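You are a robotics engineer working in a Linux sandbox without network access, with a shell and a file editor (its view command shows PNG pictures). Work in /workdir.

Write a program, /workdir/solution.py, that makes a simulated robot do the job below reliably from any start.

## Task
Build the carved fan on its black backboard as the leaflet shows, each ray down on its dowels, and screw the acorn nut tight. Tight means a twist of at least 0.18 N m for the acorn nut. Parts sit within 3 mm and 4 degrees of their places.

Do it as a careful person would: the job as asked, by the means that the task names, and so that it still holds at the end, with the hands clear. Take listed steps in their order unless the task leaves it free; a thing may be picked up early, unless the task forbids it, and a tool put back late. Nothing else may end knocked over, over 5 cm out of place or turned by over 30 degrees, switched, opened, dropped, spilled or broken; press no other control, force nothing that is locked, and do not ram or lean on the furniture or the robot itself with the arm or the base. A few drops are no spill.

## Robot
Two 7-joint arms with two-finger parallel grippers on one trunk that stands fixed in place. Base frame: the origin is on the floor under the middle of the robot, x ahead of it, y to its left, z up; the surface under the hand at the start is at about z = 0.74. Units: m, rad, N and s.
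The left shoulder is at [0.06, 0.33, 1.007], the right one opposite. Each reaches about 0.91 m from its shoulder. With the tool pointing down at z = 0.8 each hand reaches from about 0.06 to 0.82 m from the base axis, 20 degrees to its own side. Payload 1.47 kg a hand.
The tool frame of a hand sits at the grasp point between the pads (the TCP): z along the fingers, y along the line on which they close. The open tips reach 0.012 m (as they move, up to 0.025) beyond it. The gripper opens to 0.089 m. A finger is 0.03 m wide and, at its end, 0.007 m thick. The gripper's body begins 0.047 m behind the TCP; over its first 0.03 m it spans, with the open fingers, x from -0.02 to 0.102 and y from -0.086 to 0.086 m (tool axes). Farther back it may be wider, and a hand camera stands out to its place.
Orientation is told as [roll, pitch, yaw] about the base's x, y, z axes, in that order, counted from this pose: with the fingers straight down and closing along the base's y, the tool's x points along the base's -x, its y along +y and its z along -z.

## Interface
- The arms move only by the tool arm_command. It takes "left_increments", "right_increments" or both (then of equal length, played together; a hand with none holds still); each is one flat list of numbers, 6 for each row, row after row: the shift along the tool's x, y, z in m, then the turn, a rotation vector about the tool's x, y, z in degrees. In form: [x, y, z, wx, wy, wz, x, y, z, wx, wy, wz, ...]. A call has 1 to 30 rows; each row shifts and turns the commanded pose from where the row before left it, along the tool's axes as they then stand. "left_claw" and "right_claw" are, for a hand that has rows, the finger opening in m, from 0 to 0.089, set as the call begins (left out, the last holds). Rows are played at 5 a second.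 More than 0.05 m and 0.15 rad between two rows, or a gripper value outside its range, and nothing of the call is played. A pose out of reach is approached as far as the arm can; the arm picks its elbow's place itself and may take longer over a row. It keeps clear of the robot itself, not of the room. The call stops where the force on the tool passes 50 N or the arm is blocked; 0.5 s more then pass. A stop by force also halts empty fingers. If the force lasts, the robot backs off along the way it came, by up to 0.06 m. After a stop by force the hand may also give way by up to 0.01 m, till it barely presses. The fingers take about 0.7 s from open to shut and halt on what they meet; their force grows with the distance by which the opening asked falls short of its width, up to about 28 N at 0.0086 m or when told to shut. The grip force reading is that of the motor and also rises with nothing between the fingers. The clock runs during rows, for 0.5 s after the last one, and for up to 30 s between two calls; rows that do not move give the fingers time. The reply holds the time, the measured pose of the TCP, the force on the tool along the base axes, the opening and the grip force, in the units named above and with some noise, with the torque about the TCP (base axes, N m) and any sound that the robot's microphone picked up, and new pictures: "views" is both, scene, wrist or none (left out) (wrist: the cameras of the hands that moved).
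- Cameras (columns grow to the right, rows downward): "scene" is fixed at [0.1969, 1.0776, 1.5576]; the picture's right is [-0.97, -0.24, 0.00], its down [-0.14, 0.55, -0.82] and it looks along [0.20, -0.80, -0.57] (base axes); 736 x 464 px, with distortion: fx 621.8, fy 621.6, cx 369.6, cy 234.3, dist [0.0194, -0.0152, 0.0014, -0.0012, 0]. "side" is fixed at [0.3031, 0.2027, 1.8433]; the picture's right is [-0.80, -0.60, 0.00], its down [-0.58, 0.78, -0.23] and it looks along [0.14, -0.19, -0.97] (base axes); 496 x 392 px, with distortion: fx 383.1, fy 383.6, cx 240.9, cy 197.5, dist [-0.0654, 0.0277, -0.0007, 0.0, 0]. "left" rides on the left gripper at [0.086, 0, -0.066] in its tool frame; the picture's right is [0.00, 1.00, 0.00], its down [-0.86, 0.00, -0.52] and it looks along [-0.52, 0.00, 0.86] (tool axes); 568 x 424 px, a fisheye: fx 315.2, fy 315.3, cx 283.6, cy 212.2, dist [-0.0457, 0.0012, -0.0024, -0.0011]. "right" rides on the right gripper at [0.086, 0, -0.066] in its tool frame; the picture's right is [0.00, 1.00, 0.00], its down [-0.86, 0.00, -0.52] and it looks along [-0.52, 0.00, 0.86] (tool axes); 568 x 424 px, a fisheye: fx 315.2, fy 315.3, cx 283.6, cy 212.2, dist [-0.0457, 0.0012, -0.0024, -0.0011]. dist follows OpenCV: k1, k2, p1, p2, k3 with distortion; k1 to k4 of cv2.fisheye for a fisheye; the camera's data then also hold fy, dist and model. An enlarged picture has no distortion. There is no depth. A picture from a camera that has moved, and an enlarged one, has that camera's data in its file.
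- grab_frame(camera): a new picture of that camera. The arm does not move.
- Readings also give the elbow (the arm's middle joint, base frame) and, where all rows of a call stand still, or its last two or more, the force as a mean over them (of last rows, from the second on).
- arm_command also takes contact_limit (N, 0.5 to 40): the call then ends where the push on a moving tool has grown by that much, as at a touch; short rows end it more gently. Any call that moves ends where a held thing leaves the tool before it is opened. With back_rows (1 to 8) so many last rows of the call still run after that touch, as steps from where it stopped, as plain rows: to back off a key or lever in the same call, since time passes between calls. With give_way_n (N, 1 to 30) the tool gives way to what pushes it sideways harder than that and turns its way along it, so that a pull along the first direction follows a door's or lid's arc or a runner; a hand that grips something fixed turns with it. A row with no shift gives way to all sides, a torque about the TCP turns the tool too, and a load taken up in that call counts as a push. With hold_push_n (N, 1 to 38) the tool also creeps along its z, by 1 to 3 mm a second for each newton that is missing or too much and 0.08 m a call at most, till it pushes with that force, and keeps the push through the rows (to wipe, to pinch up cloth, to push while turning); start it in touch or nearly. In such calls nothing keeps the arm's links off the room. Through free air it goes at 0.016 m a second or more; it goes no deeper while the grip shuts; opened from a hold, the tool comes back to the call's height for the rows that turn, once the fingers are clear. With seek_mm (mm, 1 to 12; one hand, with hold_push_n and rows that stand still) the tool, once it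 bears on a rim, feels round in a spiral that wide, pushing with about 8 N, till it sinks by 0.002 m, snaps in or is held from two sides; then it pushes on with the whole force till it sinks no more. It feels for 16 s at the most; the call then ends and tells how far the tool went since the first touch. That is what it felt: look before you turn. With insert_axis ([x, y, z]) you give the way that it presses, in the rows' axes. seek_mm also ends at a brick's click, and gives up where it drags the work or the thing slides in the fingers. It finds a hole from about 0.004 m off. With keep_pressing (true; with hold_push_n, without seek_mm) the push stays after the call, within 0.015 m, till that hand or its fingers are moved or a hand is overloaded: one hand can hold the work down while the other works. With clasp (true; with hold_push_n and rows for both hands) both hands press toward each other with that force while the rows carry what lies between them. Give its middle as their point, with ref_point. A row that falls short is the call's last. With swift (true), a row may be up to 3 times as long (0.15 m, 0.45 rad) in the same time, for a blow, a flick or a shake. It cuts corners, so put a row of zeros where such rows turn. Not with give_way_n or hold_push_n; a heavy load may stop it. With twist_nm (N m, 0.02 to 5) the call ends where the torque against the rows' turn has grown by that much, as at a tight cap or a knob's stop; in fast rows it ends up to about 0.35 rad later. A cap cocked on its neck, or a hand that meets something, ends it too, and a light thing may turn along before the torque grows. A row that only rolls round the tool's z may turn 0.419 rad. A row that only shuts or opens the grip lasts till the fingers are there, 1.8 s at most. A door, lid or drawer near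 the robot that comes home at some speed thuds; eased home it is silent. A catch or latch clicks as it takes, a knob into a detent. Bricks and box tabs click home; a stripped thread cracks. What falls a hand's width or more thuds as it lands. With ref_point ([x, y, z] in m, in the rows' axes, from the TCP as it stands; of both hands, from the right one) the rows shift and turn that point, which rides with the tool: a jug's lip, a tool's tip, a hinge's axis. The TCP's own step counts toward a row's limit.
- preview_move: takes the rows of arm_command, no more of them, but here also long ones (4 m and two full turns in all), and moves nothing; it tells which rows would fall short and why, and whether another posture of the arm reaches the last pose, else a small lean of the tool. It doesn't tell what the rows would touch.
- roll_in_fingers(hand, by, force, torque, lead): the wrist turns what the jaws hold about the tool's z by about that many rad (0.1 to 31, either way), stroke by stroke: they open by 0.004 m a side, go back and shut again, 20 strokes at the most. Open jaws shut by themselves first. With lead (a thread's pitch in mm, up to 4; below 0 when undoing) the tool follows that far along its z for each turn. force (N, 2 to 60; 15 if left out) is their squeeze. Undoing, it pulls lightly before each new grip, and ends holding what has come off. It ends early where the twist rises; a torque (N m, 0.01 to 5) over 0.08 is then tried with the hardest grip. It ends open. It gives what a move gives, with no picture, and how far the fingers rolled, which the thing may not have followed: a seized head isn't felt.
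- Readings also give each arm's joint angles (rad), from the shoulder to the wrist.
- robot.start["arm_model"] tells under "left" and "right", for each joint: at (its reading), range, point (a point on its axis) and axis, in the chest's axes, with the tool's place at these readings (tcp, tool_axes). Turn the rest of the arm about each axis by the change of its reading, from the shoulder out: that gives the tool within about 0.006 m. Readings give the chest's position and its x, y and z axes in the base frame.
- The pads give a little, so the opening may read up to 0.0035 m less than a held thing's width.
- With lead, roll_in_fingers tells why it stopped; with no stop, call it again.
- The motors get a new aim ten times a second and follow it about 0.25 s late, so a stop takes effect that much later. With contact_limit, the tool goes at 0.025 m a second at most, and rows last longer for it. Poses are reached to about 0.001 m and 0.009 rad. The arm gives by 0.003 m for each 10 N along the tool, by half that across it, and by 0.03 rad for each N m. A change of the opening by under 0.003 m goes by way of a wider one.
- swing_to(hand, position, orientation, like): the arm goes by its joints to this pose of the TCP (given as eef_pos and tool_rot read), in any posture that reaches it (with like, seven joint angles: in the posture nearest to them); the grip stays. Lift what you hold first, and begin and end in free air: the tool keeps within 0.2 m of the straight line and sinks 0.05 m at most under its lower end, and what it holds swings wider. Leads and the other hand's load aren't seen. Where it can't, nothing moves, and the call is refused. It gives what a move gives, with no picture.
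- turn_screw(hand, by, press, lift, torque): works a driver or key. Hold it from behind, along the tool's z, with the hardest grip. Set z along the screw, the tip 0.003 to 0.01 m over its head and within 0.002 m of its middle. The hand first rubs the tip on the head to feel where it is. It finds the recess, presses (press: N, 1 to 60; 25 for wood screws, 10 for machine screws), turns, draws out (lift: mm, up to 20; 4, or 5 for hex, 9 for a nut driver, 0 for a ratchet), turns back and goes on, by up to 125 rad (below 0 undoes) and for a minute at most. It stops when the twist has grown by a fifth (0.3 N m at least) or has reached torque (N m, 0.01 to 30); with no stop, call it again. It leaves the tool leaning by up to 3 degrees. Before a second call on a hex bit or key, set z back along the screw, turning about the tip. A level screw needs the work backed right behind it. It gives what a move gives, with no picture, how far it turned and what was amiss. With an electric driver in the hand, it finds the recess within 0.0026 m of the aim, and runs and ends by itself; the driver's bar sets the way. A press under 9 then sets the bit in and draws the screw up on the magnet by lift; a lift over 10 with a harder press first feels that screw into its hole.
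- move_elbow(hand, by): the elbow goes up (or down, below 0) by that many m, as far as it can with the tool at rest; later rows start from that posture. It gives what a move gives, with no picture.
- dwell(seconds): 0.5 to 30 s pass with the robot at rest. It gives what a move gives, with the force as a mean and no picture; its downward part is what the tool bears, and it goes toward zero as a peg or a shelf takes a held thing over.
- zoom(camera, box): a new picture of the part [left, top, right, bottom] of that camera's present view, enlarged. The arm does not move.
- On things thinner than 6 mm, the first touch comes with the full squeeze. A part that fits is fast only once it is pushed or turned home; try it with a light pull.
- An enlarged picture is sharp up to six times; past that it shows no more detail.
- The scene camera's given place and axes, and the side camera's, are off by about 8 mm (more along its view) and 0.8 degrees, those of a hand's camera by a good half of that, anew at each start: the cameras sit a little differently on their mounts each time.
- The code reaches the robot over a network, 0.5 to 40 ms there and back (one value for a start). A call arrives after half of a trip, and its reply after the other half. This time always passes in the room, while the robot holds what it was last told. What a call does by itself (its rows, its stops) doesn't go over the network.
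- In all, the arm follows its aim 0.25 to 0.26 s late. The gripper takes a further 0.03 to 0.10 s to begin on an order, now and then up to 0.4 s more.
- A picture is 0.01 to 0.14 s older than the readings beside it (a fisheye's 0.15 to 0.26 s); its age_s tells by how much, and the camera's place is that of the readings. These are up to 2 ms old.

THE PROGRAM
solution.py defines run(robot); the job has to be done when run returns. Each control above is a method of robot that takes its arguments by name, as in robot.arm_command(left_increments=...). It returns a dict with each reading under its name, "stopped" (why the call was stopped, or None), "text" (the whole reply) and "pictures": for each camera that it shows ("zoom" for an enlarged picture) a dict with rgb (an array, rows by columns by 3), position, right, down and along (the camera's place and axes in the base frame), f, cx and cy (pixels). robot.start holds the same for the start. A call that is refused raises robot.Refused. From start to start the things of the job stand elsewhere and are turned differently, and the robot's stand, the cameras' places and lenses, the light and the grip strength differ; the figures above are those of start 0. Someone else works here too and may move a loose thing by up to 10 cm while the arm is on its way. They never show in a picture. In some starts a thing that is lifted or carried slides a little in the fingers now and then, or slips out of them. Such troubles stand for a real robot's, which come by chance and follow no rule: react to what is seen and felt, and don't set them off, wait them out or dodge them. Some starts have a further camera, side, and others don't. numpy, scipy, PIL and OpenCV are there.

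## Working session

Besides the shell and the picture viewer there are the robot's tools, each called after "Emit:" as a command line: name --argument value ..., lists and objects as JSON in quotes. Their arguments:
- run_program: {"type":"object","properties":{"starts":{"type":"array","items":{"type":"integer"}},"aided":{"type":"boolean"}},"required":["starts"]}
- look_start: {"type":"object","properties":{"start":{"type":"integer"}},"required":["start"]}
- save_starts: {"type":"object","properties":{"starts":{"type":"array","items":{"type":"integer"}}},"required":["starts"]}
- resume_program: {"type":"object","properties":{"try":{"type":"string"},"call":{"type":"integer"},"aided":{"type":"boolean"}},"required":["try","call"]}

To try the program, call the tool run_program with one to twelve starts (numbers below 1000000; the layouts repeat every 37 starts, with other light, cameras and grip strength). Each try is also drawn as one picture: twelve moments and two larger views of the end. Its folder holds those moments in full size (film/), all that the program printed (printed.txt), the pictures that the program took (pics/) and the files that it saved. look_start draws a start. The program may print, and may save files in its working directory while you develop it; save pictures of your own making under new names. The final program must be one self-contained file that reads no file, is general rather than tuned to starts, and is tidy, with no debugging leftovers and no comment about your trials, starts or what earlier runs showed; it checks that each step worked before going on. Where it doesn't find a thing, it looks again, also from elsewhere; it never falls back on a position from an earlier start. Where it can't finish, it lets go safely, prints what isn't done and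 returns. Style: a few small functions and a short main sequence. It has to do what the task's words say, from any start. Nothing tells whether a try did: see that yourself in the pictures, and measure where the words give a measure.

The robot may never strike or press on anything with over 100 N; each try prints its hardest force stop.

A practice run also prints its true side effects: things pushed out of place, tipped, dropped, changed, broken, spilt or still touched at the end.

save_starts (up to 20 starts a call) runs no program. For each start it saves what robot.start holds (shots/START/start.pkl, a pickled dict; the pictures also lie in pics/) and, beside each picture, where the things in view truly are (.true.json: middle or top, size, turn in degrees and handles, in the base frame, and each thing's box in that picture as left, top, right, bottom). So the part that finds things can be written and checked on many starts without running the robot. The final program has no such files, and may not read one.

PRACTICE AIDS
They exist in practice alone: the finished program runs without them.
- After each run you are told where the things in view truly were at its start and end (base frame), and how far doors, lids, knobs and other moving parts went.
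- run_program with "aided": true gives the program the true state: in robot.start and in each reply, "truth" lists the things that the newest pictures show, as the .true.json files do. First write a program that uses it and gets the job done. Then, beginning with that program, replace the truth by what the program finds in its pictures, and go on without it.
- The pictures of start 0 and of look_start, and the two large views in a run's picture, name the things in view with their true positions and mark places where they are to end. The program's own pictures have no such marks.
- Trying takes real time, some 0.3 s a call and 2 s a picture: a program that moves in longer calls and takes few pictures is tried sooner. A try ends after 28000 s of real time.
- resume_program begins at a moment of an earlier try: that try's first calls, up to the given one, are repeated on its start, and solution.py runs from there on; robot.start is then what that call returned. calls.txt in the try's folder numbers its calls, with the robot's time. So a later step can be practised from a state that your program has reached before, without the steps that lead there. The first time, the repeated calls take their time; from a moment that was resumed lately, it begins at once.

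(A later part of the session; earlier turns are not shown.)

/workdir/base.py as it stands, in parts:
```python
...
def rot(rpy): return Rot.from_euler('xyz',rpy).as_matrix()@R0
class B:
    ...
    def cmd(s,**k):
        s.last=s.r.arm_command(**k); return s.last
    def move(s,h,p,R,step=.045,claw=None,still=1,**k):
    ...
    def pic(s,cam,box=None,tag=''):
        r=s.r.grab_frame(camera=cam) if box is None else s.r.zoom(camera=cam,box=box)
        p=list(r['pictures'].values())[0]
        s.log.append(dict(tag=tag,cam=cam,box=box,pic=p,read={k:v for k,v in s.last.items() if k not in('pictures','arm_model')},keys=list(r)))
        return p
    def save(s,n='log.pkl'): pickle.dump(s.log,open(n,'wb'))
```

```bash
cd /workdir; ls -R runs/004_start0 | head -60; cat runs/004_start0/calls.txt; python3 -c "
import pickle
L=pickle.load(open('runs/004_start0/log.pkl','rb'))
for l in L:
    print(l['tag'],l['box'],l['keys'],{k:v for k,v in l['pic'].items() if k!='rgb'},l['pic']['rgb'].shape,l['read']['left_tool_rot'],l['read']['left_eef_pos'])
print(L[-1]['read']['text'])
"
```

```text
runs/004_start0:
calls.txt
film
film.png
log.pkl
pics
printed.txt
solution.py

runs/004_start0/film:
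00_0s.png
01_0s.png
02_0s.png
03_5s.png
04_5s.png
05_5s.png
06_5s.png
07_5s.png
08_5s.png
09_7s.png
10_7s.png
11_7s.png

runs/004_start0/pics:
000_left.json
000_left.png
000_right.json
000_right.png
000_scene.json
000_scene.png
000_side.json
000_side.png
003_left.json
003_left.png
004_zoom.json
004_zoom.png
005_zoom.json
005_zoom.png
006_zoom.json
006_zoom.png
007_zoom.json
007_zoom.png
008_zoom.json
008_zoom.png
011_left.json
011_left.png
012_zoom.json
012_zoom.png
014_left.json
014_left.png
015_zoom.json
015_zoom.png
1 1.7 s arm_command
2 3.2 s arm_command
3 3.3 s grab_frame
4 3.3 s zoom
5 3.4 s zoom
6 3.5 s zoom
7 3.5 s zoom
8 3.6 s zoom
9 5.2 s arm_command
10 5.2 s grab_frame
11 5.2 s zoom
12 6.8 s arm_command
13 6.8 s grab_frame
14 6.9 s zoom
leaf None ['stopped', 'text', 'taken', 'truth', 'pictures'] {'position': array([0.414 , 0.031 , 1.0365]), 'right': array([ 0.0034,  1.    , -0.0025]), 'down': array([5.041e-01, 4.000e-04, 8.637e-01]), 'along': array([ 0.8637, -0.0042, -0.5041]), 'f': 315.2, 'cx': 283.6, 'cy': 212.2, 'fy': 315.3, 'dist': array([-0.0457,  0.0012, -0.0024, -0.0011]), 'model': 'fisheye', 'age_s': 0.184} (424, 568, 3) [-0.004, -0.497, -0.002] [0.5216, 0.0305, 1.0202]
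leaf [180, 130, 290, 230] ['stopped', 'text', '4.82 times; it has an f, cx and cy of its own', 'truth', 'pictures'] {'position': array([0.414 , 0.0311, 1.0365]), 'right': array([ 0.0033,  1.    , -0.0027]), 'down': array([5.038e-01, 6.000e-04, 8.639e-01]), 'along': array([ 0.8639, -0.0043, -0.5038]), 'f': 1520.8, 'cx': 535.8, 'cy': 451.6, 'age_s': 0.174} (568, 568, 3) [-0.004, -0.497, -0.002] [0.5216, 0.0305, 1.0202]
leaf [280, 130, 390, 230] ['stopped', 'text', '4.81 times; it has an f, cx and cy of its own', 'truth', 'pictures'] {'position': array([0.414 , 0.0312, 1.0364]), 'right': array([ 0.0034,  1.    , -0.0028]), 'down': array([5.038e-01, 7.000e-04, 8.639e-01]), 'along': array([ 0.8639, -0.0043, -0.5038]), 'f': 1515.3, 'cx': 17.4, 'cy': 451.7, 'age_s': 0.164} (568, 568, 3) [-0.004, -0.497, -0.002] [0.5216, 0.0305, 1.0202]
leaf [180, 200, 290, 300] ['stopped', 'text', '4.81 times; it has an f, cx and cy of its own', 'truth', 'pictures'] {'position': array([0.414 , 0.0312, 1.0365]), 'right': array([ 0.0034,  1.    , -0.0029]), 'down': array([5.036e-01, 7.000e-04, 8.639e-01]), 'along': array([ 0.8639, -0.0044, -0.5036]), 'f': 1515.3, 'cx': 536.0, 'cy': 87.1, 'age_s': 0.19} (568, 568, 3) [-0.004, -0.497, -0.002] [0.5216, 0.0305, 1.0202]
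leaf [280, 200, 390, 300] ['stopped', 'text', '4.79 times; it has an f, cx and cy of its own', 'truth', 'pictures'] {'position': array([0.414 , 0.0312, 1.0365]), 'right': array([ 0.0034,  1.    , -0.0029]), 'down': array([5.036e-01, 8.000e-04, 8.640e-01]), 'along': array([ 0.864 , -0.0044, -0.5036]), 'f': 1509.9, 'cx': 17.3, 'cy': 87.5, 'age_s': 0.183} (568, 568, 3) [-0.004, -0.497, -0.002] [0.5216, 0.0305, 1.0202]
board None ['stopped', 'text', 'taken', 'truth', 'pictures'] {'position': array([0.4613, 0.0314, 1.0149]), 'right': array([-0.0046,  1.    ,  0.0064]), 'down': array([8.543e-01, 6.000e-04, 5.197e-01]), 'along': array([ 0.5197,  0.0077, -0.8543]), 'f': 315.2, 'cx': 283.6, 'cy': 212.2, 'fy': 315.3, 'dist': array([-0.0457,  0.0012, -0.0024, -0.0011]), 'model': 'fisheye', 'age_s': 0.193} (424, 568, 3) [0.005, -0.002, 0.005] [0.5477, 0.0317, 0.9496]
board [120, 40, 450, 280] ['stopped', 'text', '1.32 times; it has an f, cx and cy of its own', 'truth', 'pictures'] {'position': array([0.4613, 0.0313, 1.015 ]), 'right': array([-0.0046,  1.    ,  0.0063]), 'down': array([8.542e-01, 7.000e-04, 5.200e-01]), 'along': array([ 0.52  ,  0.0077, -0.8542]), 'f': 416.3, 'cx': 280.7, 'cy': 380.9, 'age_s': 0.166} (568, 568, 3) [0.005, -0.002, 0.005] [0.5477, 0.0317, 0.9496]
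board None ['stopped', 'text', 'taken', 'truth', 'pictures'] {'position': array([0.506 , 0.0295, 1.0183]), 'right': array([-1.4e-03,  1.0e+00, -6.0e-04]), 'down': array([0.999 , 0.0014, 0.0449]), 'along': array([ 4.49e-02, -5.00e-04, -9.99e-01]), 'f': 315.2, 'cx': 283.6, 'cy': 212.2, 'fy': 315.3, 'dist': array([-0.0457,  0.0012, -0.0024, -0.0011]), 'model': 'fisheye', 'age_s': 0.185} (424, 568, 3) [-0.002, 0.499, 0.002] [0.55, 0.0291, 0.9192]
board [120, 40, 450, 280] ['stopped', 'text', '1.32 times; it has an f, cx and cy of its own', 'truth', 'pictures'] {'position': array([0.506 , 0.0295, 1.0185]), 'right': array([-1.4e-03,  1.0e+00, -8.0e-04]), 'down': array([0.999 , 0.0015, 0.0453]), 'along': array([ 4.53e-02, -8.00e-04, -9.99e-01]), 'f': 416.3, 'cx': 280.7, 'cy': 380.9, 'age_s': 0.182} (568, 568, 3) [-0.002, 0.499, 0.002] [0.55, 0.0291, 0.9192]
t: 6.8
left_eef_pos: [0.55, 0.0291, 0.9192]
left_tool_rot: [-0.002, 0.499, 0.002]
left_wrist_force: [-1.0, -0.1, -0.4]
left_wrist_torque: [-0.01, 0.01, 0.01]
left_width: 0.0888
left_finger_force: 0.0
left_joint angles: [0.45, 0.876, 0.005, 0.876, 0.218, 1.838, -2.676]
left_elbow: [0.2955, 0.2155, 1.1561]
right_eef_pos: [0.3994, -0.347, 1.0489]
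right_tool_rot: [0.0, 0.0, 0.0]
right_wrist_force: [1.4, 0.1, -0.7]
right_wrist_torque: [-0.03, -0.01, 0.01]
right_width: 0.0887
right_finger_force: 0.1
right_joint angles: [1.169, -0.848, -0.826, 2.215, -0.585, 1.581, -2.601]
right_elbow: [0.0189, -0.5244, 1.2253]
left joints allow a turn about the tool's z of: [0.349, -5.934]
chest position: [-0.0001, -0.0, 1.007]
chest axes: [[1.0, 0.0, 0.0], [0.0, 1.0, 0.0], [0.0, 0.0, 1.0]]
```

```bash
cd /workdir; python3 -c "
import pickle,cv2,numpy as np
L=pickle.load(open('runs/004_start0/log.pkl','rb'))
I=[l['pic']['rgb'] for l in L]
m=np.vstack([np.hstack(I[1:3]),np.hstack(I[3:5])])[::-1,::-1]
cv2.imwrite('v/a.png',m[:,:,::-1])
cv2.imwrite('v/b.png',np.hstack([I[6],I[8]])[:,:,::-1])
"
```

```text
(no output)
```

View /workdir/v/a.png

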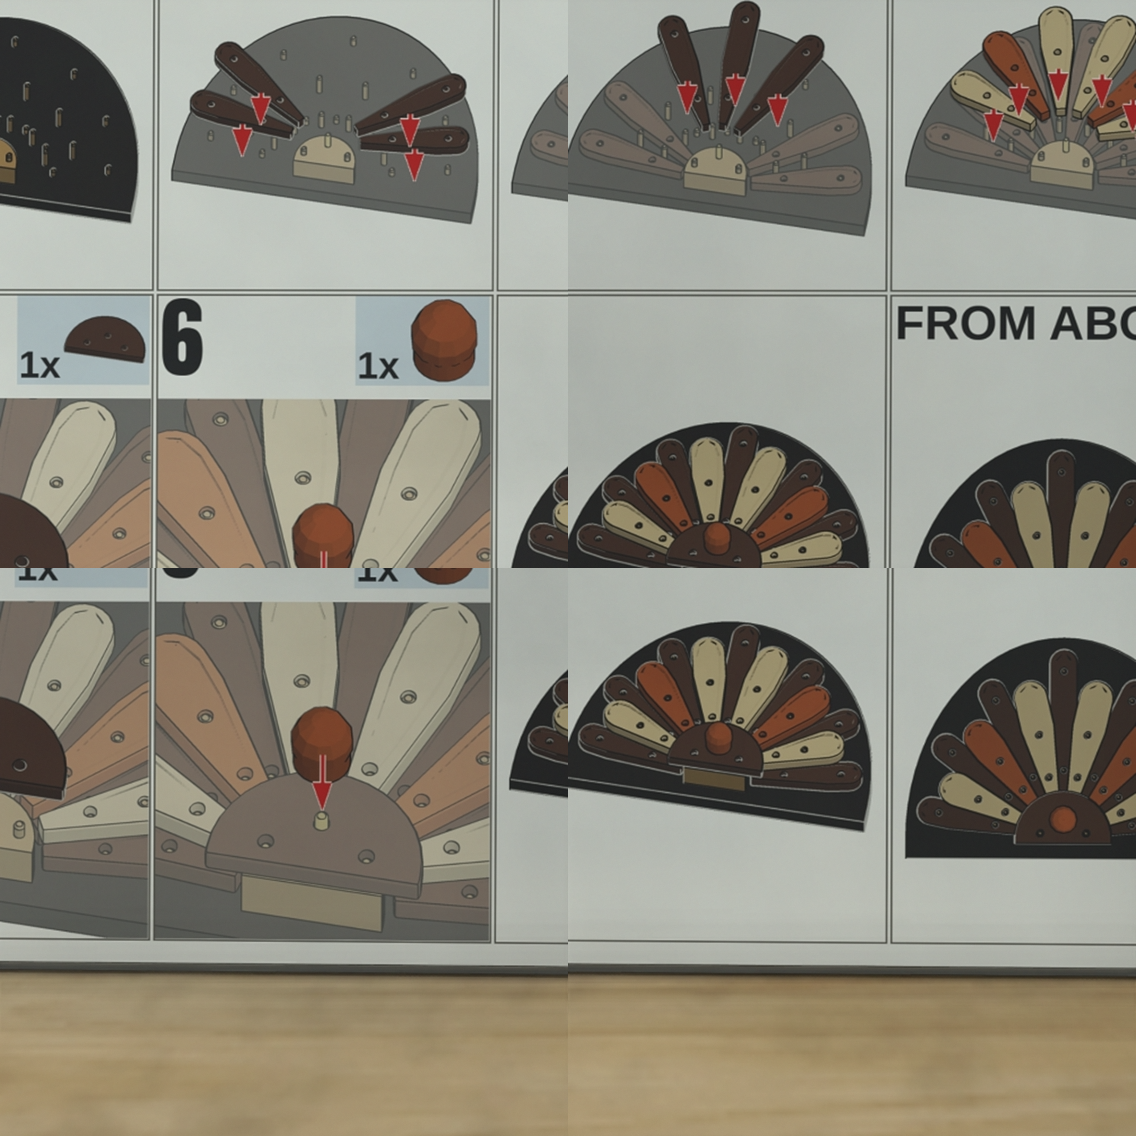

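View /workdir/v/b.png

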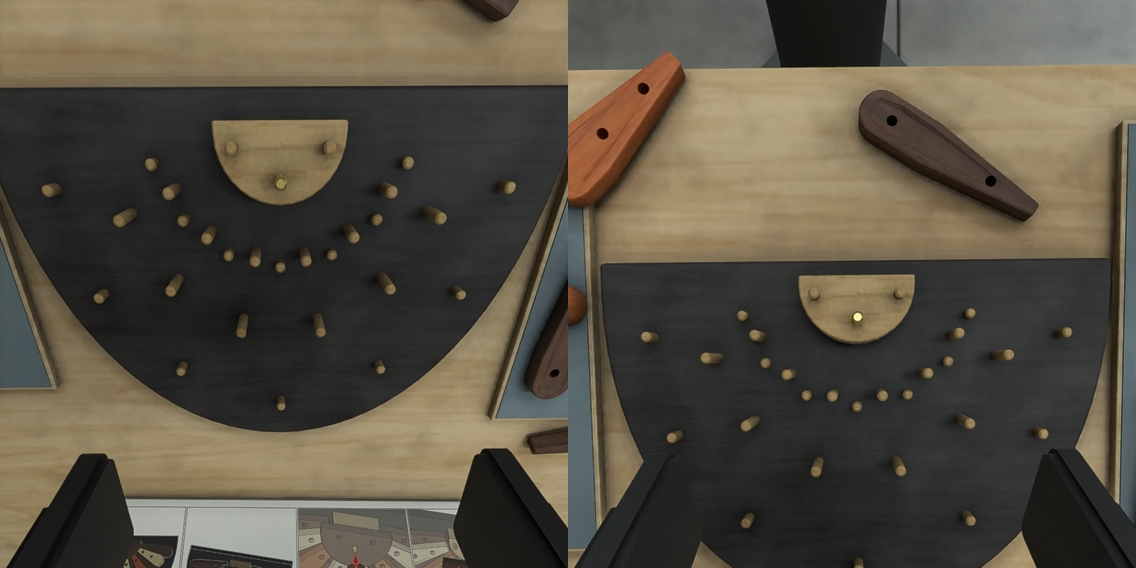

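View /workdir/runs/004_start0/film.png

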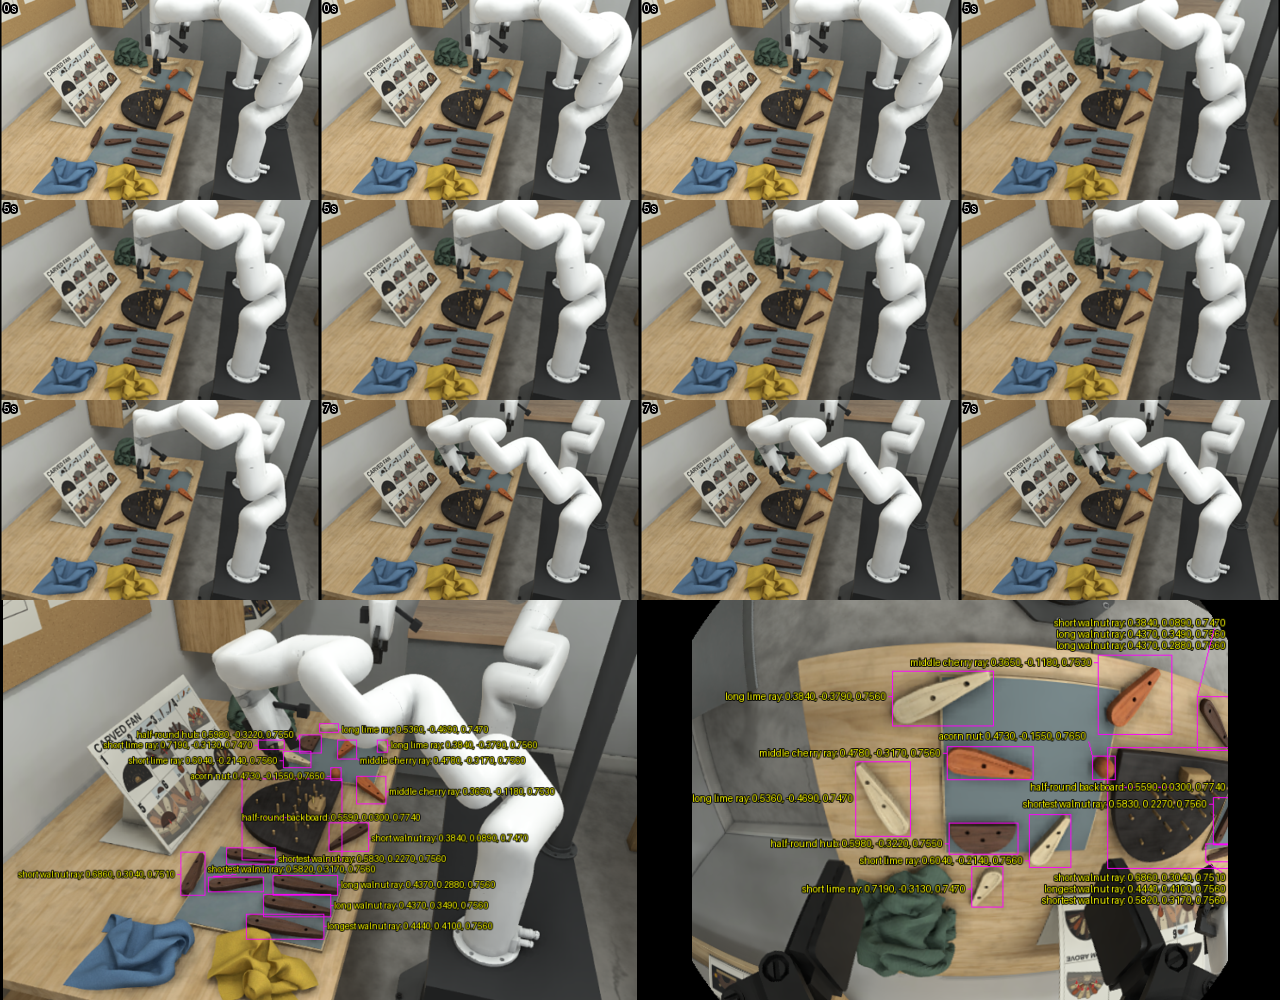

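```bash
cd /workdir
cat base.py > solution.py; cat >> solution.py <<'E'
def show(r,h,tag=''):
    print(tag,r['t'],r[h+'_eef_pos'],r[h+'_tool_rot'],r[h+'_wrist_force'],r[h+'_width'],r[h+'_finger_force'],r['stopped'])
def run(robot):
    b=B(robot); t0=time.time()
    r=b.move('right',[.40,-.35,1.05],rot([0,0,0]))
    for i in range(3): show(b.cmd(right_increments=[0]*6),'right','zero')
    for i in range(6): show(b.cmd(right_increments=[0,-.0005,0,0,0,0]),'right','-.5y')
    for i in range(6): show(b.cmd(right_increments=[0,.0005,0,0,0,0]),'right','+.5y')
    for i in range(6): show(b.cmd(right_increments=[0,0,0,0,0,.2]),'right','+.2wz')
    for i in range(4): show(b.cmd(right_increments=[0,0,0,.2,0,0]),'right','+.2wx')
    print(time.time()-t0)
    b.move('left',[.55,.03,.95],rot([0,0,1.5]))
    print(robot.preview_move(left_increments=[0,0,0,0,0,-90,-0.3,0,0,0,0,0,0.6,0,0,0,0,0])['text'])
    C=np.array([.55,.03,.77])
    def look(yaw,pitch,C,d,half,tag,h='left',roll=0):
        R=Rot.from_euler('z',yaw).as_matrix()@rot([roll,pitch,0])
        ax=R@np.array([-.52,0,.855]); p=C-ax*d-R@np.array([.086,0,-.066])
        r=b.move(h,p,R,still=2); print(r[h+'_joint angles'])
        return b.pic(h,[283.6-half,212.2-half,283.6+half,212.2+half],tag=tag)
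    for yaw,pitch,d in[(0,0,.30),(0,.5,.28),(.8,.2,.28),(1.57,0,.28),(1.57,.5,.26),(2.3,.3,.26),(3.14,.5,.28),(3.14,0,.28),(3.9,.3,.27),(4.6,.2,.3)]:
        look(yaw,pitch,C,d,170,'board')
    print(time.time()-t0)
    look(3.14,.5,np.array([.5,.03,.79]),.17,100,'boss')
    look(3.14,0,np.array([.5,.03,.79]),.17,100,'boss')
    b.move('left',[.55,.2,.9],rot([0,0,1.57]))
    for c in [(.583,.227),(.437,.288),(.444,.41),(.384,.089)]:
        for yaw,pitch in [(1.57,.545),(1.57,-.1)]:
            look(yaw,pitch,np.array([*c,.76]),.2,135,'ray')
    b.move('left',[.55,.45,.85],rot([0,0,1.57]))
    b.move('left',[.55,.37,.80],rot([0,0,1.57]))
    for w in [.088,.07,.055,.045,.035,.025,.012,0]:
        b.move('left',[.60,.39,.785],rot([0,0,1.57]),claw=w,still=5)
        r=b.cmd(left_increments=[0,0,.002,0,0,0]*16,contact_limit=3); show(r,'left','touch %g'%w)
        r=b.cmd(left_increments=[0]*18); show(r,'left','   then')
        b.move('left',[.60,.39,.785],rot([0,0,1.57]))
        b.pic('left',tag='fingers')
    print(r['text'])
    b.move('left',[.45,.45,1.0],rot([0,0,1.57]),claw=.088)
    b.move('right',[.5,-.3,.95],rot([0,0,-1.57]))
    for c in [(.604,-.214),(.478,-.317),(.536,-.469),(.598,-.322),(.473,-.155)]:
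        for yaw,pitch in [(-1.57,.545),(-1.57,-.1)]:
            look(yaw,pitch,np.array([*c,.76]),.2,120 if c[0]!=.473 else 55,'ray',h='right')
    for yaw,pitch,d in[(-1.57,0,.28),(-1.57,.5,.26),(-2.3,.3,.26),(-3.14,.5,.28),(-3.14,0,.28),(-3.9,.3,.27)]:
        look(yaw,pitch,C,d,170,'board',h='right')
    print(time.time()-t0)
    b.save()
E
```

```text
(no output)
```

Emit:
run_program --starts '[0]'

```text
start 0: the program ran to its end; ended at 162 s after 145 calls; force stops 0; side effects: none; picture: runs/005_start0/film.png
truly, at the start (base frame, m): half-round backboard middle [0.559, 0.03, 0.774], turned -90.0 degrees; shortest walnut ray middle [0.583, 0.227, 0.756], turned 0.0 degrees; short walnut ray middle [0.686, 0.304, 0.751], turned 99.0 degrees; long walnut ray middle [0.437, 0.288, 0.756], turned 0.0 degrees; longest walnut ray middle [0.444, 0.41, 0.756], turned 0.0 degrees; long walnut ray middle [0.437, 0.349, 0.756], turned 0.0 degrees; short walnut ray middle [0.384, 0.089, 0.747], turned -122.0 degrees; shortest walnut ray middle [0.582, 0.317, 0.756], turned 23.0 degrees; short lime ray middle [0.719, -0.313, 0.747], turned 158.0 degrees; middle cherry ray middle [0.365, -0.118, 0.753], turned -42.0 degrees; long lime ray middle [0.536, -0.469, 0.747], turned 25.0 degrees; long lime ray middle [0.384, -0.379, 0.756], turned -65.0 degrees; middle cherry ray middle [0.478, -0.317, 0.756], turned -101.0 degrees; short lime ray middle [0.604, -0.214, 0.756], turned -23.0 degrees; half-round hub middle [0.598, -0.322, 0.755], turned -90.0 degrees; acorn nut middle [0.473, -0.155, 0.765], turned -179.0 degrees
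truly, at the end (base frame, m): half-round backboard middle [0.559, 0.03, 0.774], turned -90.0 degrees; shortest walnut ray middle [0.583, 0.227, 0.756], turned 0.0 degrees; short walnut ray middle [0.686, 0.304, 0.751], turned 99.0 degrees; long walnut ray middle [0.437, 0.288, 0.756], turned 0.0 degrees; longest walnut ray middle [0.444, 0.41, 0.756], turned 0.0 degrees; long walnut ray middle [0.437, 0.349, 0.756], turned 0.0 degrees; short walnut ray middle [0.384, 0.089, 0.747], turned -122.0 degrees; shortest walnut ray middle [0.582, 0.317, 0.756], turned 23.0 degrees; short lime ray middle [0.719, -0.313, 0.747], turned 158.0 degrees; middle cherry ray middle [0.365, -0.118, 0.753], turned -42.0 degrees; long lime ray middle [0.536, -0.469, 0.747], turned 25.0 degrees; long lime ray middle [0.384, -0.379, 0.756], turned -65.0 degrees; middle cherry ray middle [0.478, -0.317, 0.756], turned -101.0 degrees; short lime ray middle [0.604, -0.214, 0.756], turned -23.0 degrees; half-round hub middle [0.598, -0.322, 0.755], turned -90.0 degrees; acorn nut middle [0.473, -0.155, 0.765], turned -179.0 degrees
eef_pos: [0.4001, -0.3495, 1.0499]
right_tool_rot: [-0.009, -0.003, -0.017]
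right_wrist_force: [-0.6, -0.5, 0.2]
right_mean force: [0.04, -0.13, 0.52]
right_wrist_torque: [-0.03, 0.01, 0.0]
right_width: 0.0887
right_finger_force: 0.3
right_joint angles: [1.161, -0.838, -0.822, 2.211, -0.585, 1.58, -2.594]
right_elbow: [0.0195, -0.5223, 1.2294]
left joints allow a turn about the tool's z of: [1.92, -5.411]
chest position: [-0.0001, -0.0, 1.007]
chest axes: [[1.0, 0.0, 0.0], [0.0, 1.0, 0.0], [0.0, 0.0, 1.0]]
move left t 126.6 err [-2.8  1.5  1.4] [0.29 0.29 0.06] None
move right t 129.7 err [-1.3 -0.3 -1.1] [-0.   -0.06 -0.17] None
move right t 131.4 err [-0.5  3.1 -0.5] [-0.23  0.29  0.2 ] None
[0.644, 0.572, -0.827, 1.836, 1.042, 1.241, -2.222]
move right t 133.4 err [ 1.9 -2.7  0.3] [-0.01 -0.4  -0.06] None
[1.112, 0.716, -1.025, 1.731, 0.562, 1.086, -1.653]
move right t 135.4 err [-0.8  0.9 -0.4] [-0.08  0.4  -0.05] None
[0.756, 0.257, -1.105, 2.25, 0.824, 1.168, -2.424]
move right t 137.4 err [-0.2 -0.6  0.1] [ 0.11 -0.23 -0.06] None
[1.204, 0.0, -1.065, 2.363, -0.145, 0.799, -1.332]
move right t 139.6 err [0.2 0.  0.1] [-0.26  0.17 -0.05] None
[0.112, 0.628, -0.834, 1.73, 0.862, 1.48, -2.588]
move right t 141.5 err [ 1.  -1.9  1.3] [ 0.08 -0.17 -0.34] None
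[0.934, 0.473, -1.206, 2.117, 0.449, 0.871, -2.101]
move right t 143.5 err [-1.1  2.5 -1.1] [-0.03  0.06  0.05] None
[0.394, 0.595, -0.792, 1.772, 0.956, 1.34, -2.354]
move right t 145.5 err [ 0.9 -0.7  1.9] [0.01 0.23 0.11] None
[0.984, 0.599, -1.026, 1.873, 0.494, 0.993, -1.81]
move right t 147.5 err [ 0.8 -0.4 -1. ] [ 0.14 -0.34  0.05] None
[1.047, 0.087, -0.948, 2.375, 0.848, 0.862, -2.087]
move right t 149.5 err [ 1.5 -1.1  0.2] [-0.28 -0.06  0.06] None
[1.395, 0.229, -0.932, 2.185, 0.119, 0.864, -1.18]
move right t 151.7 err [-2.5  0.3  0.5] [ 0.11  0.11 -0.29] None
[1.112, 0.73, -0.651, 1.194, 0.429, 1.351, -1.082]
move right t 153.4 err [ 0.3  2.4 -1.4] [-0.16  0.06  0.3 ] None
[0.99, 0.356, -0.599, 1.848, 0.836, 0.942, -1.616]
move right t 155.6 err [ 0.1 -1.7  1.4] [ 0.05 -0.17 -0.16] None
[1.339, 0.417, -0.822, 1.829, 0.534, 0.791, -0.578]
move right t 158.0 err [-0.1 -0.8 -0.9] [-0.03 -0.17  0.05] None
[1.948, 0.555, -1.319, 2.026, 0.351, 0.6, 0.518]
move right t 159.8 err [-1.7 -0.2 -0.2] [ 0.06 -0.11  0.18] None
[1.03, 0.841, -0.822, 1.093, 0.586, 1.426, 0.316]
move right t 161.9 err [0.5 1.1 1. ] [0.28 0.4  0.01] None
[1.546, 0.813, -1.18, 1.501, 0.476, 1.196, 1.147]
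325.7781774997711
```

```bash
cd /workdir; grep -v '^\[' runs/005_start0/printed.txt | cut -c1-220 | grep -v '^move' | head -62; grep '^move left' runs/005_start0/printed.txt | head -24
```

```text
zero 2.9 [0.3993, -0.3466, 1.0488] [0.0, 0.0, 0.0] [-0.3, -0.4, -0.5] 0.0887 0.0 None
zero 3.6 [0.3994, -0.3466, 1.0488] [0.0, 0.0, 0.0] [-0.4, -0.2, 0.1] 0.0887 0.1 None
zero 4.3 [0.3994, -0.3466, 1.0488] [0.0, 0.0, 0.0] [0.7, -0.4, 0.5] 0.0887 0.1 None
-.5y 5.1 [0.3997, -0.3481, 1.05] [0.0, -0.002, 0.0] [-0.2, 0.8, -0.5] 0.0887 0.1 None
-.5y 5.8 [0.399, -0.3502, 1.0498] [0.0, 0.0, 0.0] [-0.4, 0.8, -0.7] 0.0887 0.0 None
-.5y 6.5 [0.3994, -0.3512, 1.0497] [0.0, 0.0, 0.0] [0.3, -0.2, -0.1] 0.0887 0.0 None
-.5y 7.3 [0.3997, -0.3523, 1.0499] [0.0, 0.0, 0.0] [-0.3, -0.2, 0.3] 0.0887 0.1 None
-.5y 8.0 [0.3997, -0.3522, 1.05] [0.0, 0.0, 0.0] [-0.5, -0.3, -0.4] 0.0887 0.0 None
-.5y 8.7 [0.4, -0.3533, 1.0498] [0.0, 0.0, 0.0] [1.0, -0.5, 0.5] 0.0887 0.0 None
+.5y 9.5 [0.4007, -0.353, 1.0501] [0.0, 0.0, 0.0] [0.7, 0.4, 0.2] 0.0887 0.1 None
+.5y 10.2 [0.4006, -0.352, 1.0499] [0.0, 0.0, 0.0] [-0.4, -0.3, -0.3] 0.0887 0.1 None
+.5y 10.9 [0.4006, -0.3521, 1.0499] [0.0, 0.0, 0.0] [-0.3, -0.6, -0.4] 0.0887 0.1 None
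+.5y 11.7 [0.4003, -0.3511, 1.0502] [0.0, 0.0, 0.0] [-1.2, -1.0, -0.3] 0.0887 0.0 None
+.5y 12.4 [0.4002, -0.3499, 1.0502] [0.0, 0.0, 0.0] [-0.6, -0.2, -0.4] 0.0887 0.0 None
+.5y 13.2 [0.4, -0.3496, 1.051] [0.0, -0.002, 0.0] [-0.2, 0.8, 0.2] 0.0887 0.0 None
+.2wz 13.9 [0.4005, -0.3492, 1.0501] [0.0, 0.0, 0.0] [-0.6, 0.0, 0.5] 0.0887 0.0 None
+.2wz 14.6 [0.4003, -0.3491, 1.05] [0.0, 0.0, -0.009] [-0.6, -0.1, 0.1] 0.0887 0.0 None
+.2wz 15.3 [0.4004, -0.3491, 1.05] [0.0, 0.0, -0.009] [0.0, 0.0, -0.2] 0.0887 0.1 None
+.2wz 16.1 [0.4004, -0.3491, 1.05] [0.0, 0.0, -0.017] [0.4, -0.4, 0.1] 0.0887 0.1 None
+.2wz 16.8 [0.4005, -0.3493, 1.0509] [0.0, 0.0, -0.017] [-0.3, -0.6, -0.6] 0.0887 0.0 None
+.2wz 17.6 [0.3999, -0.3494, 1.0501] [0.0, -0.002, -0.017] [-0.6, 0.1, 0.0] 0.0887 0.0 None
+.2wx 18.3 [0.3999, -0.3493, 1.0501] [0.0, 0.0, -0.017] [-0.6, -0.4, -0.1] 0.0887 0.1 None
+.2wx 19.0 [0.4, -0.3501, 1.0501] [-0.009, -0.003, -0.017] [0.3, -0.5, 0.1] 0.0887 0.0 None
+.2wx 19.8 [0.3999, -0.35, 1.0501] [-0.009, -0.003, -0.017] [-0.7, -0.2, 0.4] 0.0887 0.0 None
+.2wx 20.5 [0.3999, -0.35, 1.0501] [-0.009, -0.003, -0.017] [0.6, -0.5, -0.8] 0.0887 0.1 None
28.15356183052063
left hand would fall short: row 3 (row 3: the arm is stretched; short by 0.169 m and 0.0 rad; no clear posture reaches the last pose from here)
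78.45524215698242
touch 0.088 80.0 [0.6003, 0.3893, 0.7622] [0.0, 0.003, 1.569] [-0.3, 0.5, 3.1] 0.0864 0.4 stopped in row 14 (left hand): the force on the tool changed by as much as was asked; the commanded pose now lies on the row's lin
   then 81.1 [0.6003, 0.3893, 0.7622] [0.0, 0.003, 1.569] [-0.7, 0.9, 3.0] 0.0864 0.5 None
touch 0.07 86.6 [0.5991, 0.3891, 0.7677] [0.0, 0.002, 1.569] [0.8, 0.4, 1.0] 0.0704 0.0 stopped in row 12 (left hand): the force on the tool changed by as much as was asked; the commanded pose now lies on the row's line,
   then 87.8 [0.5991, 0.3891, 0.7677] [0.0, 0.002, 1.571] [-0.5, 0.3, 0.8] 0.0704 0.7 None
touch 0.055 92.8 [0.6008, 0.392, 0.7711] [0.0, 0.002, 1.571] [0.3, -0.4, 0.2] 0.0547 0.1 stopped in row 9 (left hand): the force on the tool changed by as much as was asked; the commanded pose now lies on the row's line,
   then 94.0 [0.6008, 0.392, 0.7711] [0.0, 0.003, 1.571] [-0.3, -0.1, 0.5] 0.0547 0.0 None
touch 0.045 98.8 [0.6018, 0.3897, 0.7729] [0.005, 0.004, 1.562] [1.5, 0.5, -0.1] 0.045 0.1 stopped in row 8 (left hand): the force on the tool changed by as much as was asked; the commanded pose now lies on the row's lin
   then 100.0 [0.6019, 0.3896, 0.7729] [0.005, 0.004, 1.562] [1.4, 0.4, 1.0] 0.045 0.0 None
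touch 0.035 104.9 [0.6011, 0.3895, 0.7738] [-0.002, -0.007, 1.569] [0.0, -0.1, 0.9] 0.0348 0.0 stopped in row 8 (left hand): the force on the tool changed by as much as was asked; the commanded pose now lies on the row's
   then 106.0 [0.6009, 0.3895, 0.7738] [-0.002, -0.007, 1.571] [-0.2, 0.1, 0.0] 0.0348 0.0 None
touch 0.025 110.7 [0.5986, 0.3906, 0.7742] [-0.003, 0.002, 1.571] [-0.1, -0.4, 0.5] 0.025 0.0 stopped in row 7 (left hand): the force on the tool changed by as much as was asked; the commanded pose now lies on the row's 
   then 111.8 [0.5998, 0.3908, 0.7741] [-0.003, 0.002, 1.571] [-0.6, -0.5, 0.0] 0.025 0.0 None
touch 0.012 116.6 [0.6019, 0.3898, 0.7742] [0.002, 0.004, 1.571] [-1.2, 0.1, 0.0] 0.0119 0.1 stopped in row 8 (left hand): the force on the tool changed by as much as was asked; the commanded pose now lies on the row's l
   then 117.7 [0.6009, 0.3907, 0.7741] [0.002, 0.004, 1.571] [0.0, 0.8, 0.8] 0.0119 0.2 None
touch 0 122.5 [0.6003, 0.3905, 0.7733] [0.003, 0.001, 1.569] [0.4, -0.2, -0.3] 0.0002 22.6 stopped in row 8 (left hand): the force on the tool changed by as much as was asked; the commanded pose now lies on the row's lin
   then 123.7 [0.5992, 0.3901, 0.7731] [0.003, 0.001, 1.569] [0.2, 0.4, -0.4] 0.0002 22.5 None
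t: 123.7
left_eef_pos: [0.5992, 0.3901, 0.7731]
left_tool_rot: [0.003, 0.001, 1.569]
left_wrist_force: [0.2, 0.4, -0.4]
left_mean force: [-0.24, 0.0, 0.4]
left_wrist_torque: [-0.04, -0.01, -0.04]
left_width: 0.0002
left_finger_force: 22.5
left_joint angles: [0.213, 0.546, -0.347, 1.93, 0.276, 0.714, -1.869]
left_elbow: [0.2532, 0.3047, 1.2319]
right_eef_pos: [0.4001, -0.3495, 1.0499]
right_tool_rot: [-0.009, -0.003, -0.017]
right_wrist_force: [-0.6, -0.5, 0.2]
right_mean force: [0.04, -0.13, 0.52]
right_wrist_torque: [-0.03, 0.01, 0.0]
right_width: 0.0887
right_finger_force: 0.3
right_joint angles: [1.161, -0.838, -0.822, 2.211, -0.585, 1.58, -2.594]
move left t 23.4 err [1.3 0.4 0.8] [-0.11  0.   -0.06] None
move left t 26.6 err [-2.2  1.   0.2] [ 0.11 -0.4   0.11] None
move left t 28.8 err [-11.2  -2.3   0.5] [-0.12 -3.04 -0.11] None
move left t 31.8 err [ 0.1  0.9 -0.8] [ 0.09  0.17 -0.17] None
move left t 33.9 err [-0.9 -1.9  0.7] [ 0.23 -0.11  0.06] None
move left t 35.7 err [-0.5  1.1 -0.4] [-0.14  0.06  0.05] None
move left t 37.9 err [0.7 1.1 0.8] [0.21 0.23 0.05] None
move left t 40.3 err [ 1.5 -0.7  0.6] [-0.23 -0.29 -0.  ] None
move left t 42.2 err [ 0.3 -0.5 -1.5] [0.4  0.   0.06] None
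move left t 44.4 err [-1.8  0.8  1.1] [-0.07 -0.11 -0.34] None
move left t 46.6 err [ 0.8 -0.9 -1.4] [-0.11  0.23  0.27] None
move left t 49.8 err [0.5 1.1 0.4] [ 0.11 -0.06  0.  ] None
move left t 51.6 err [-2.1 -0.3  0.1] [0.   0.11 0.  ] None
move left t 54.7 err [ 0.   0.3 -0.2] [-0.29  0.29 -0.23] None
move left t 56.5 err [ 2.1 -0.4 -0.6] [ 0.11 -0.11  0.29] None
move left t 58.4 err [0.3 0.3 0. ] [-0.24 -0.06 -0.11] None
move left t 60.4 err [ 1.  -3.3  3.3] [-0.03  0.17  0.15] None
move left t 62.4 err [-0.8  3.8 -1.8] [ 0.17 -0.17 -0.06] None
move left t 64.4 err [-0.3  0.4 -0. ] [0.03 0.06 0.15] None
move left t 66.3 err [ 0.6 -0.9 -1.5] [-0.01 -0.   -0.06] None
move left t 68.6 err [-2.6  3.5  3. ] [-0.2   0.   -0.05] None
move left t 70.6 err [ 1.5 -1.8 -2.2] [-0.14  0.23 -0.23] None
move left t 73.3 err [ 4.3 -3.3  0.8] [ 0.   -0.4   0.06] None
move left t 74.7 err [-3.   1.   1.3] [-0.    0.17  0.06] None
```

```bash
cd /workdir; python3 -c "
import pickle,cv2,numpy as np
L=pickle.load(open('runs/005_start0/log.pkl','rb'))
print([ (i,l['tag']) for i,l in enumerate(L)])
I=[l['pic']['rgb'] for l in L if l['tag'] in('ray','boss')]
I=[I[k] for k in (0,1,2,3,10,11,16,17,19)]
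m=np.vstack([np.hstack(I[i:i+3]) for i in range(0,9,3)])
cv2.imwrite('v/a.png',m[:,:,::-1])
"
```

```text
[(0, 'board'), (1, 'board'), (2, 'board'), (3, 'board'), (4, 'board'), (5, 'board'), (6, 'board'), (7, 'board'), (8, 'board'), (9, 'board'), (10, 'boss'), (11, 'boss'), (12, 'ray'), (13, 'ray'), (14, 'ray'), (15, 'ray'), (16, 'ray'), (17, 'ray'), (18, 'ray'), (19, 'ray'), (20, 'fingers'), (21, 'fingers'), (22, 'fingers'), (23, 'fingers'), (24, 'fingers'), (25, 'fingers'), (26, 'fingers'), (27, 'fingers'), (28, 'ray'), (29, 'ray'), (30, 'ray'), (31, 'ray'), (32, 'ray'), (33, 'ray'), (34, 'ray'), (35, 'ray'), (36, 'ray'), (37, 'ray'), (38, 'board'), (39, 'board'), (40, 'board'), (41, 'board'), (42, 'board'), (43, 'board')]
```

View /workdir/v/a.png

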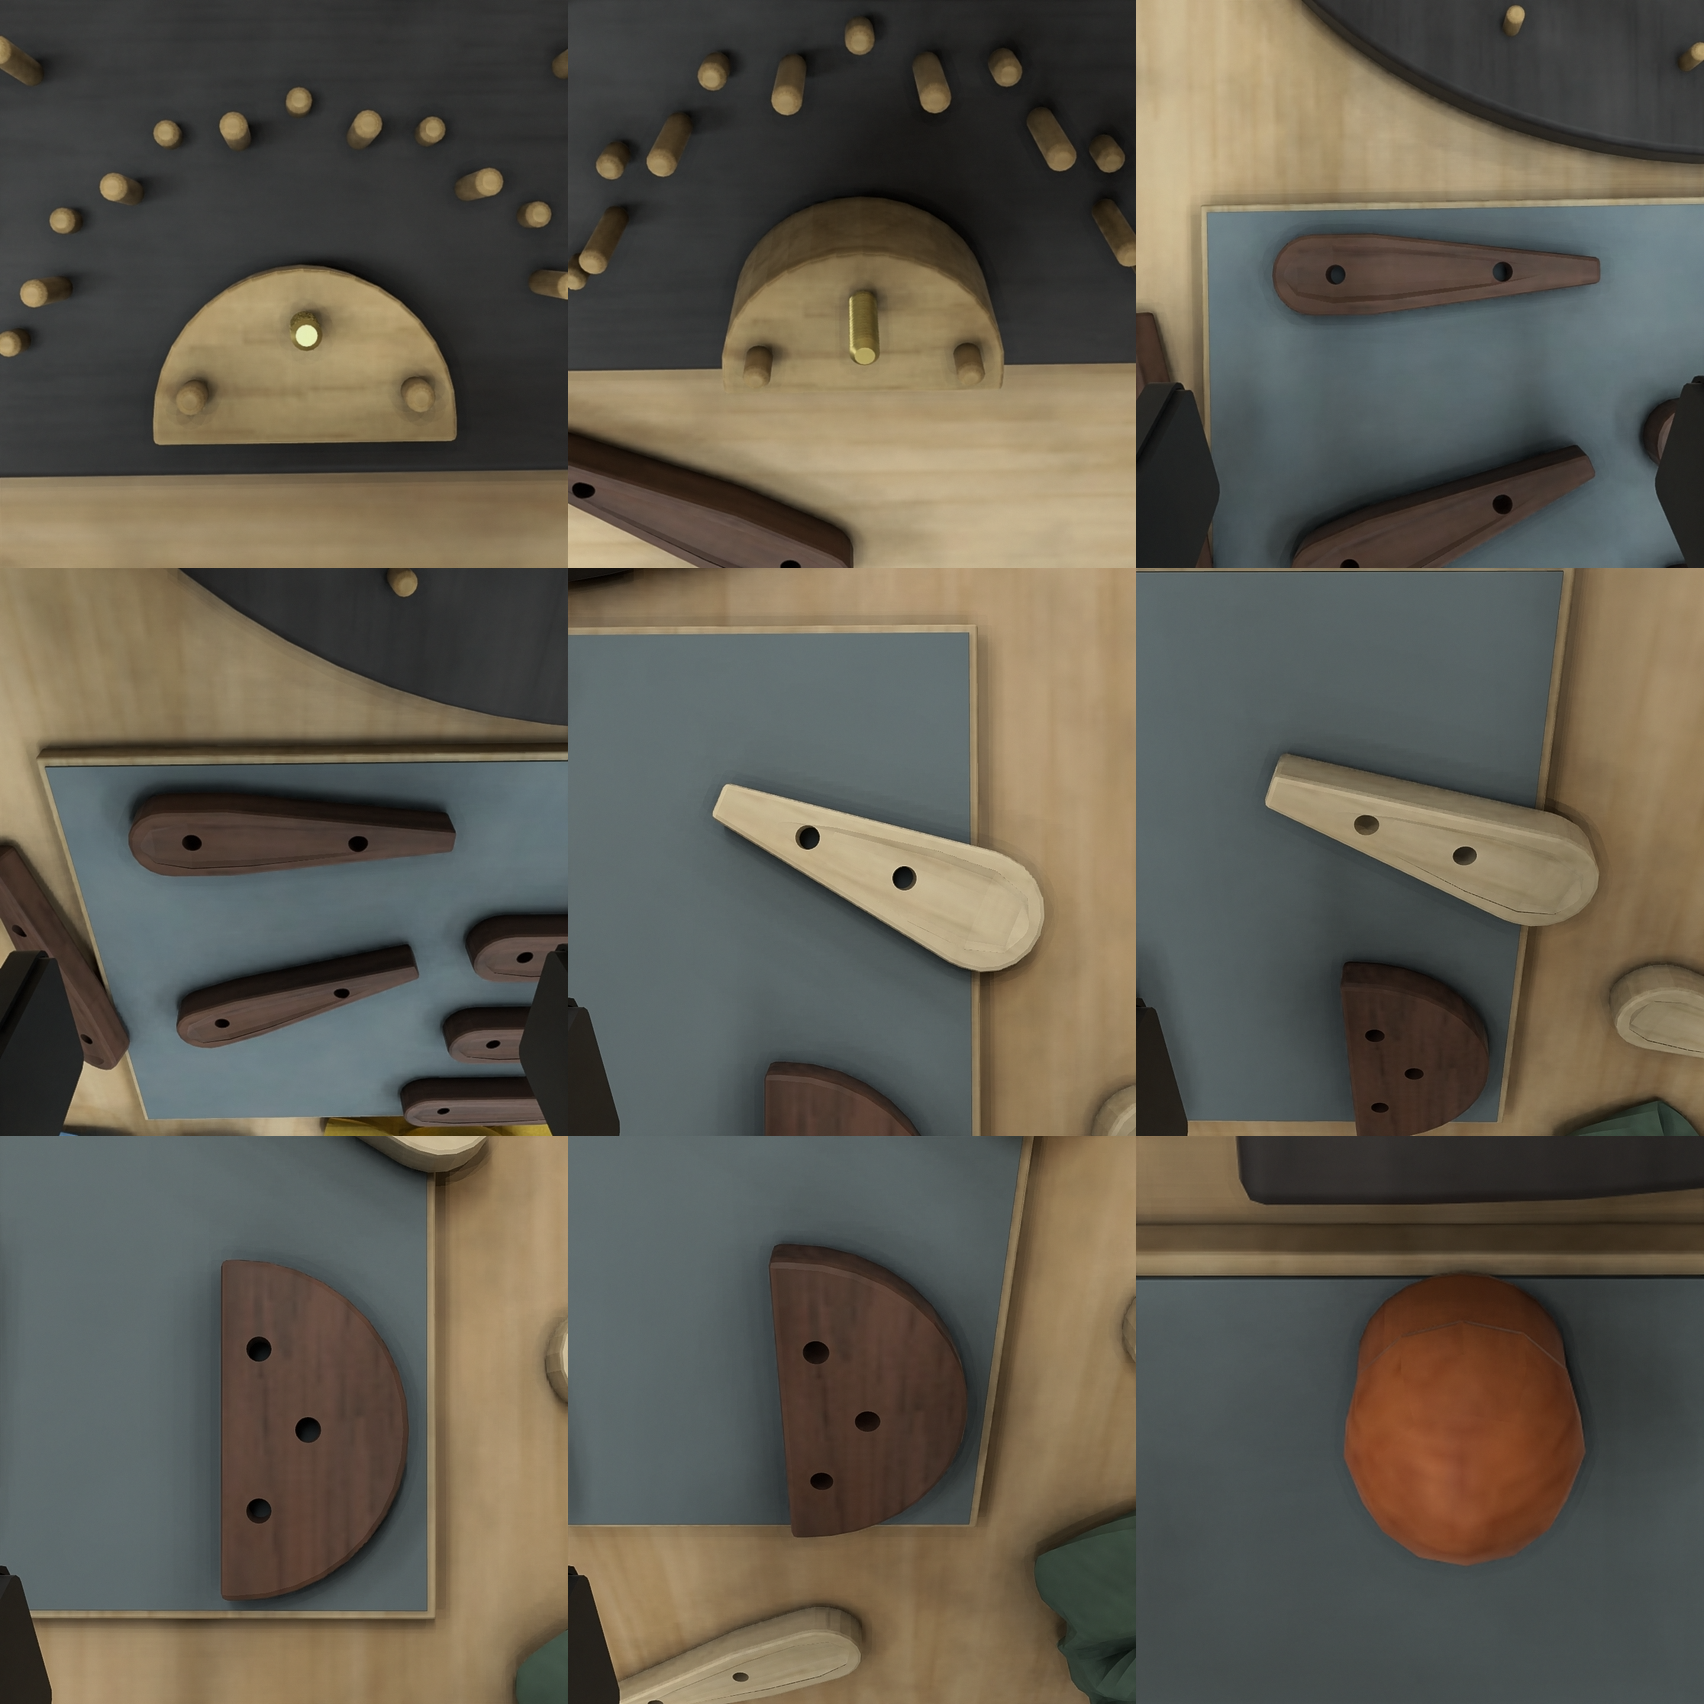

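```bash
cd /workdir
grep -m2 "^touch" runs/005_start0/printed.txt
cat > g1.py <<'E'
import pickle,cv2,numpy as np
L=pickle.load(open('runs/005_start0/log.pkl','rb'))
def ortho(p,z,c,half,res):
    n=int(2*half/res); g=(np.arange(n)-n/2)*res
    X=np.stack(np.broadcast_arrays(c[0]-g[:,None],c[1]-g[None,:],z),-1)
    Q=(X-p['position'])@np.array([p['right'],p['down'],p['along']]).T
    u=p['f']*Q[...,0]/Q[...,2]+p['cx']; v=p['f']*Q[...,1]/Q[...,2]+p['cy']
    return cv2.remap(p['rgb'],u.astype('f4'),v.astype('f4'),cv2.INTER_CUBIC)
if __name__=='__main__':
    im=ortho(L[6]['pic'],.768,(.56,.03),.175,.00035)[150:850]
    cv2.imwrite('v/a.png',im[:,:,::-1])
E
python3 g1.py
```

```text
touch 0.088 80.0 [0.6003, 0.3893, 0.7622] [0.0, 0.003, 1.569] [-0.3, 0.5, 3.1] 0.0864 0.4 stopped in row 14 (left hand): the force on the tool changed by as much as was asked; the commanded pose now lies on the row's line, as far along as the tool got
touch 0.07 86.6 [0.5991, 0.3891, 0.7677] [0.0, 0.002, 1.569] [0.8, 0.4, 1.0] 0.0704 0.0 stopped in row 12 (left hand): the force on the tool changed by as much as was asked; the commanded pose now lies on the row's line, as far along as the tool got
```

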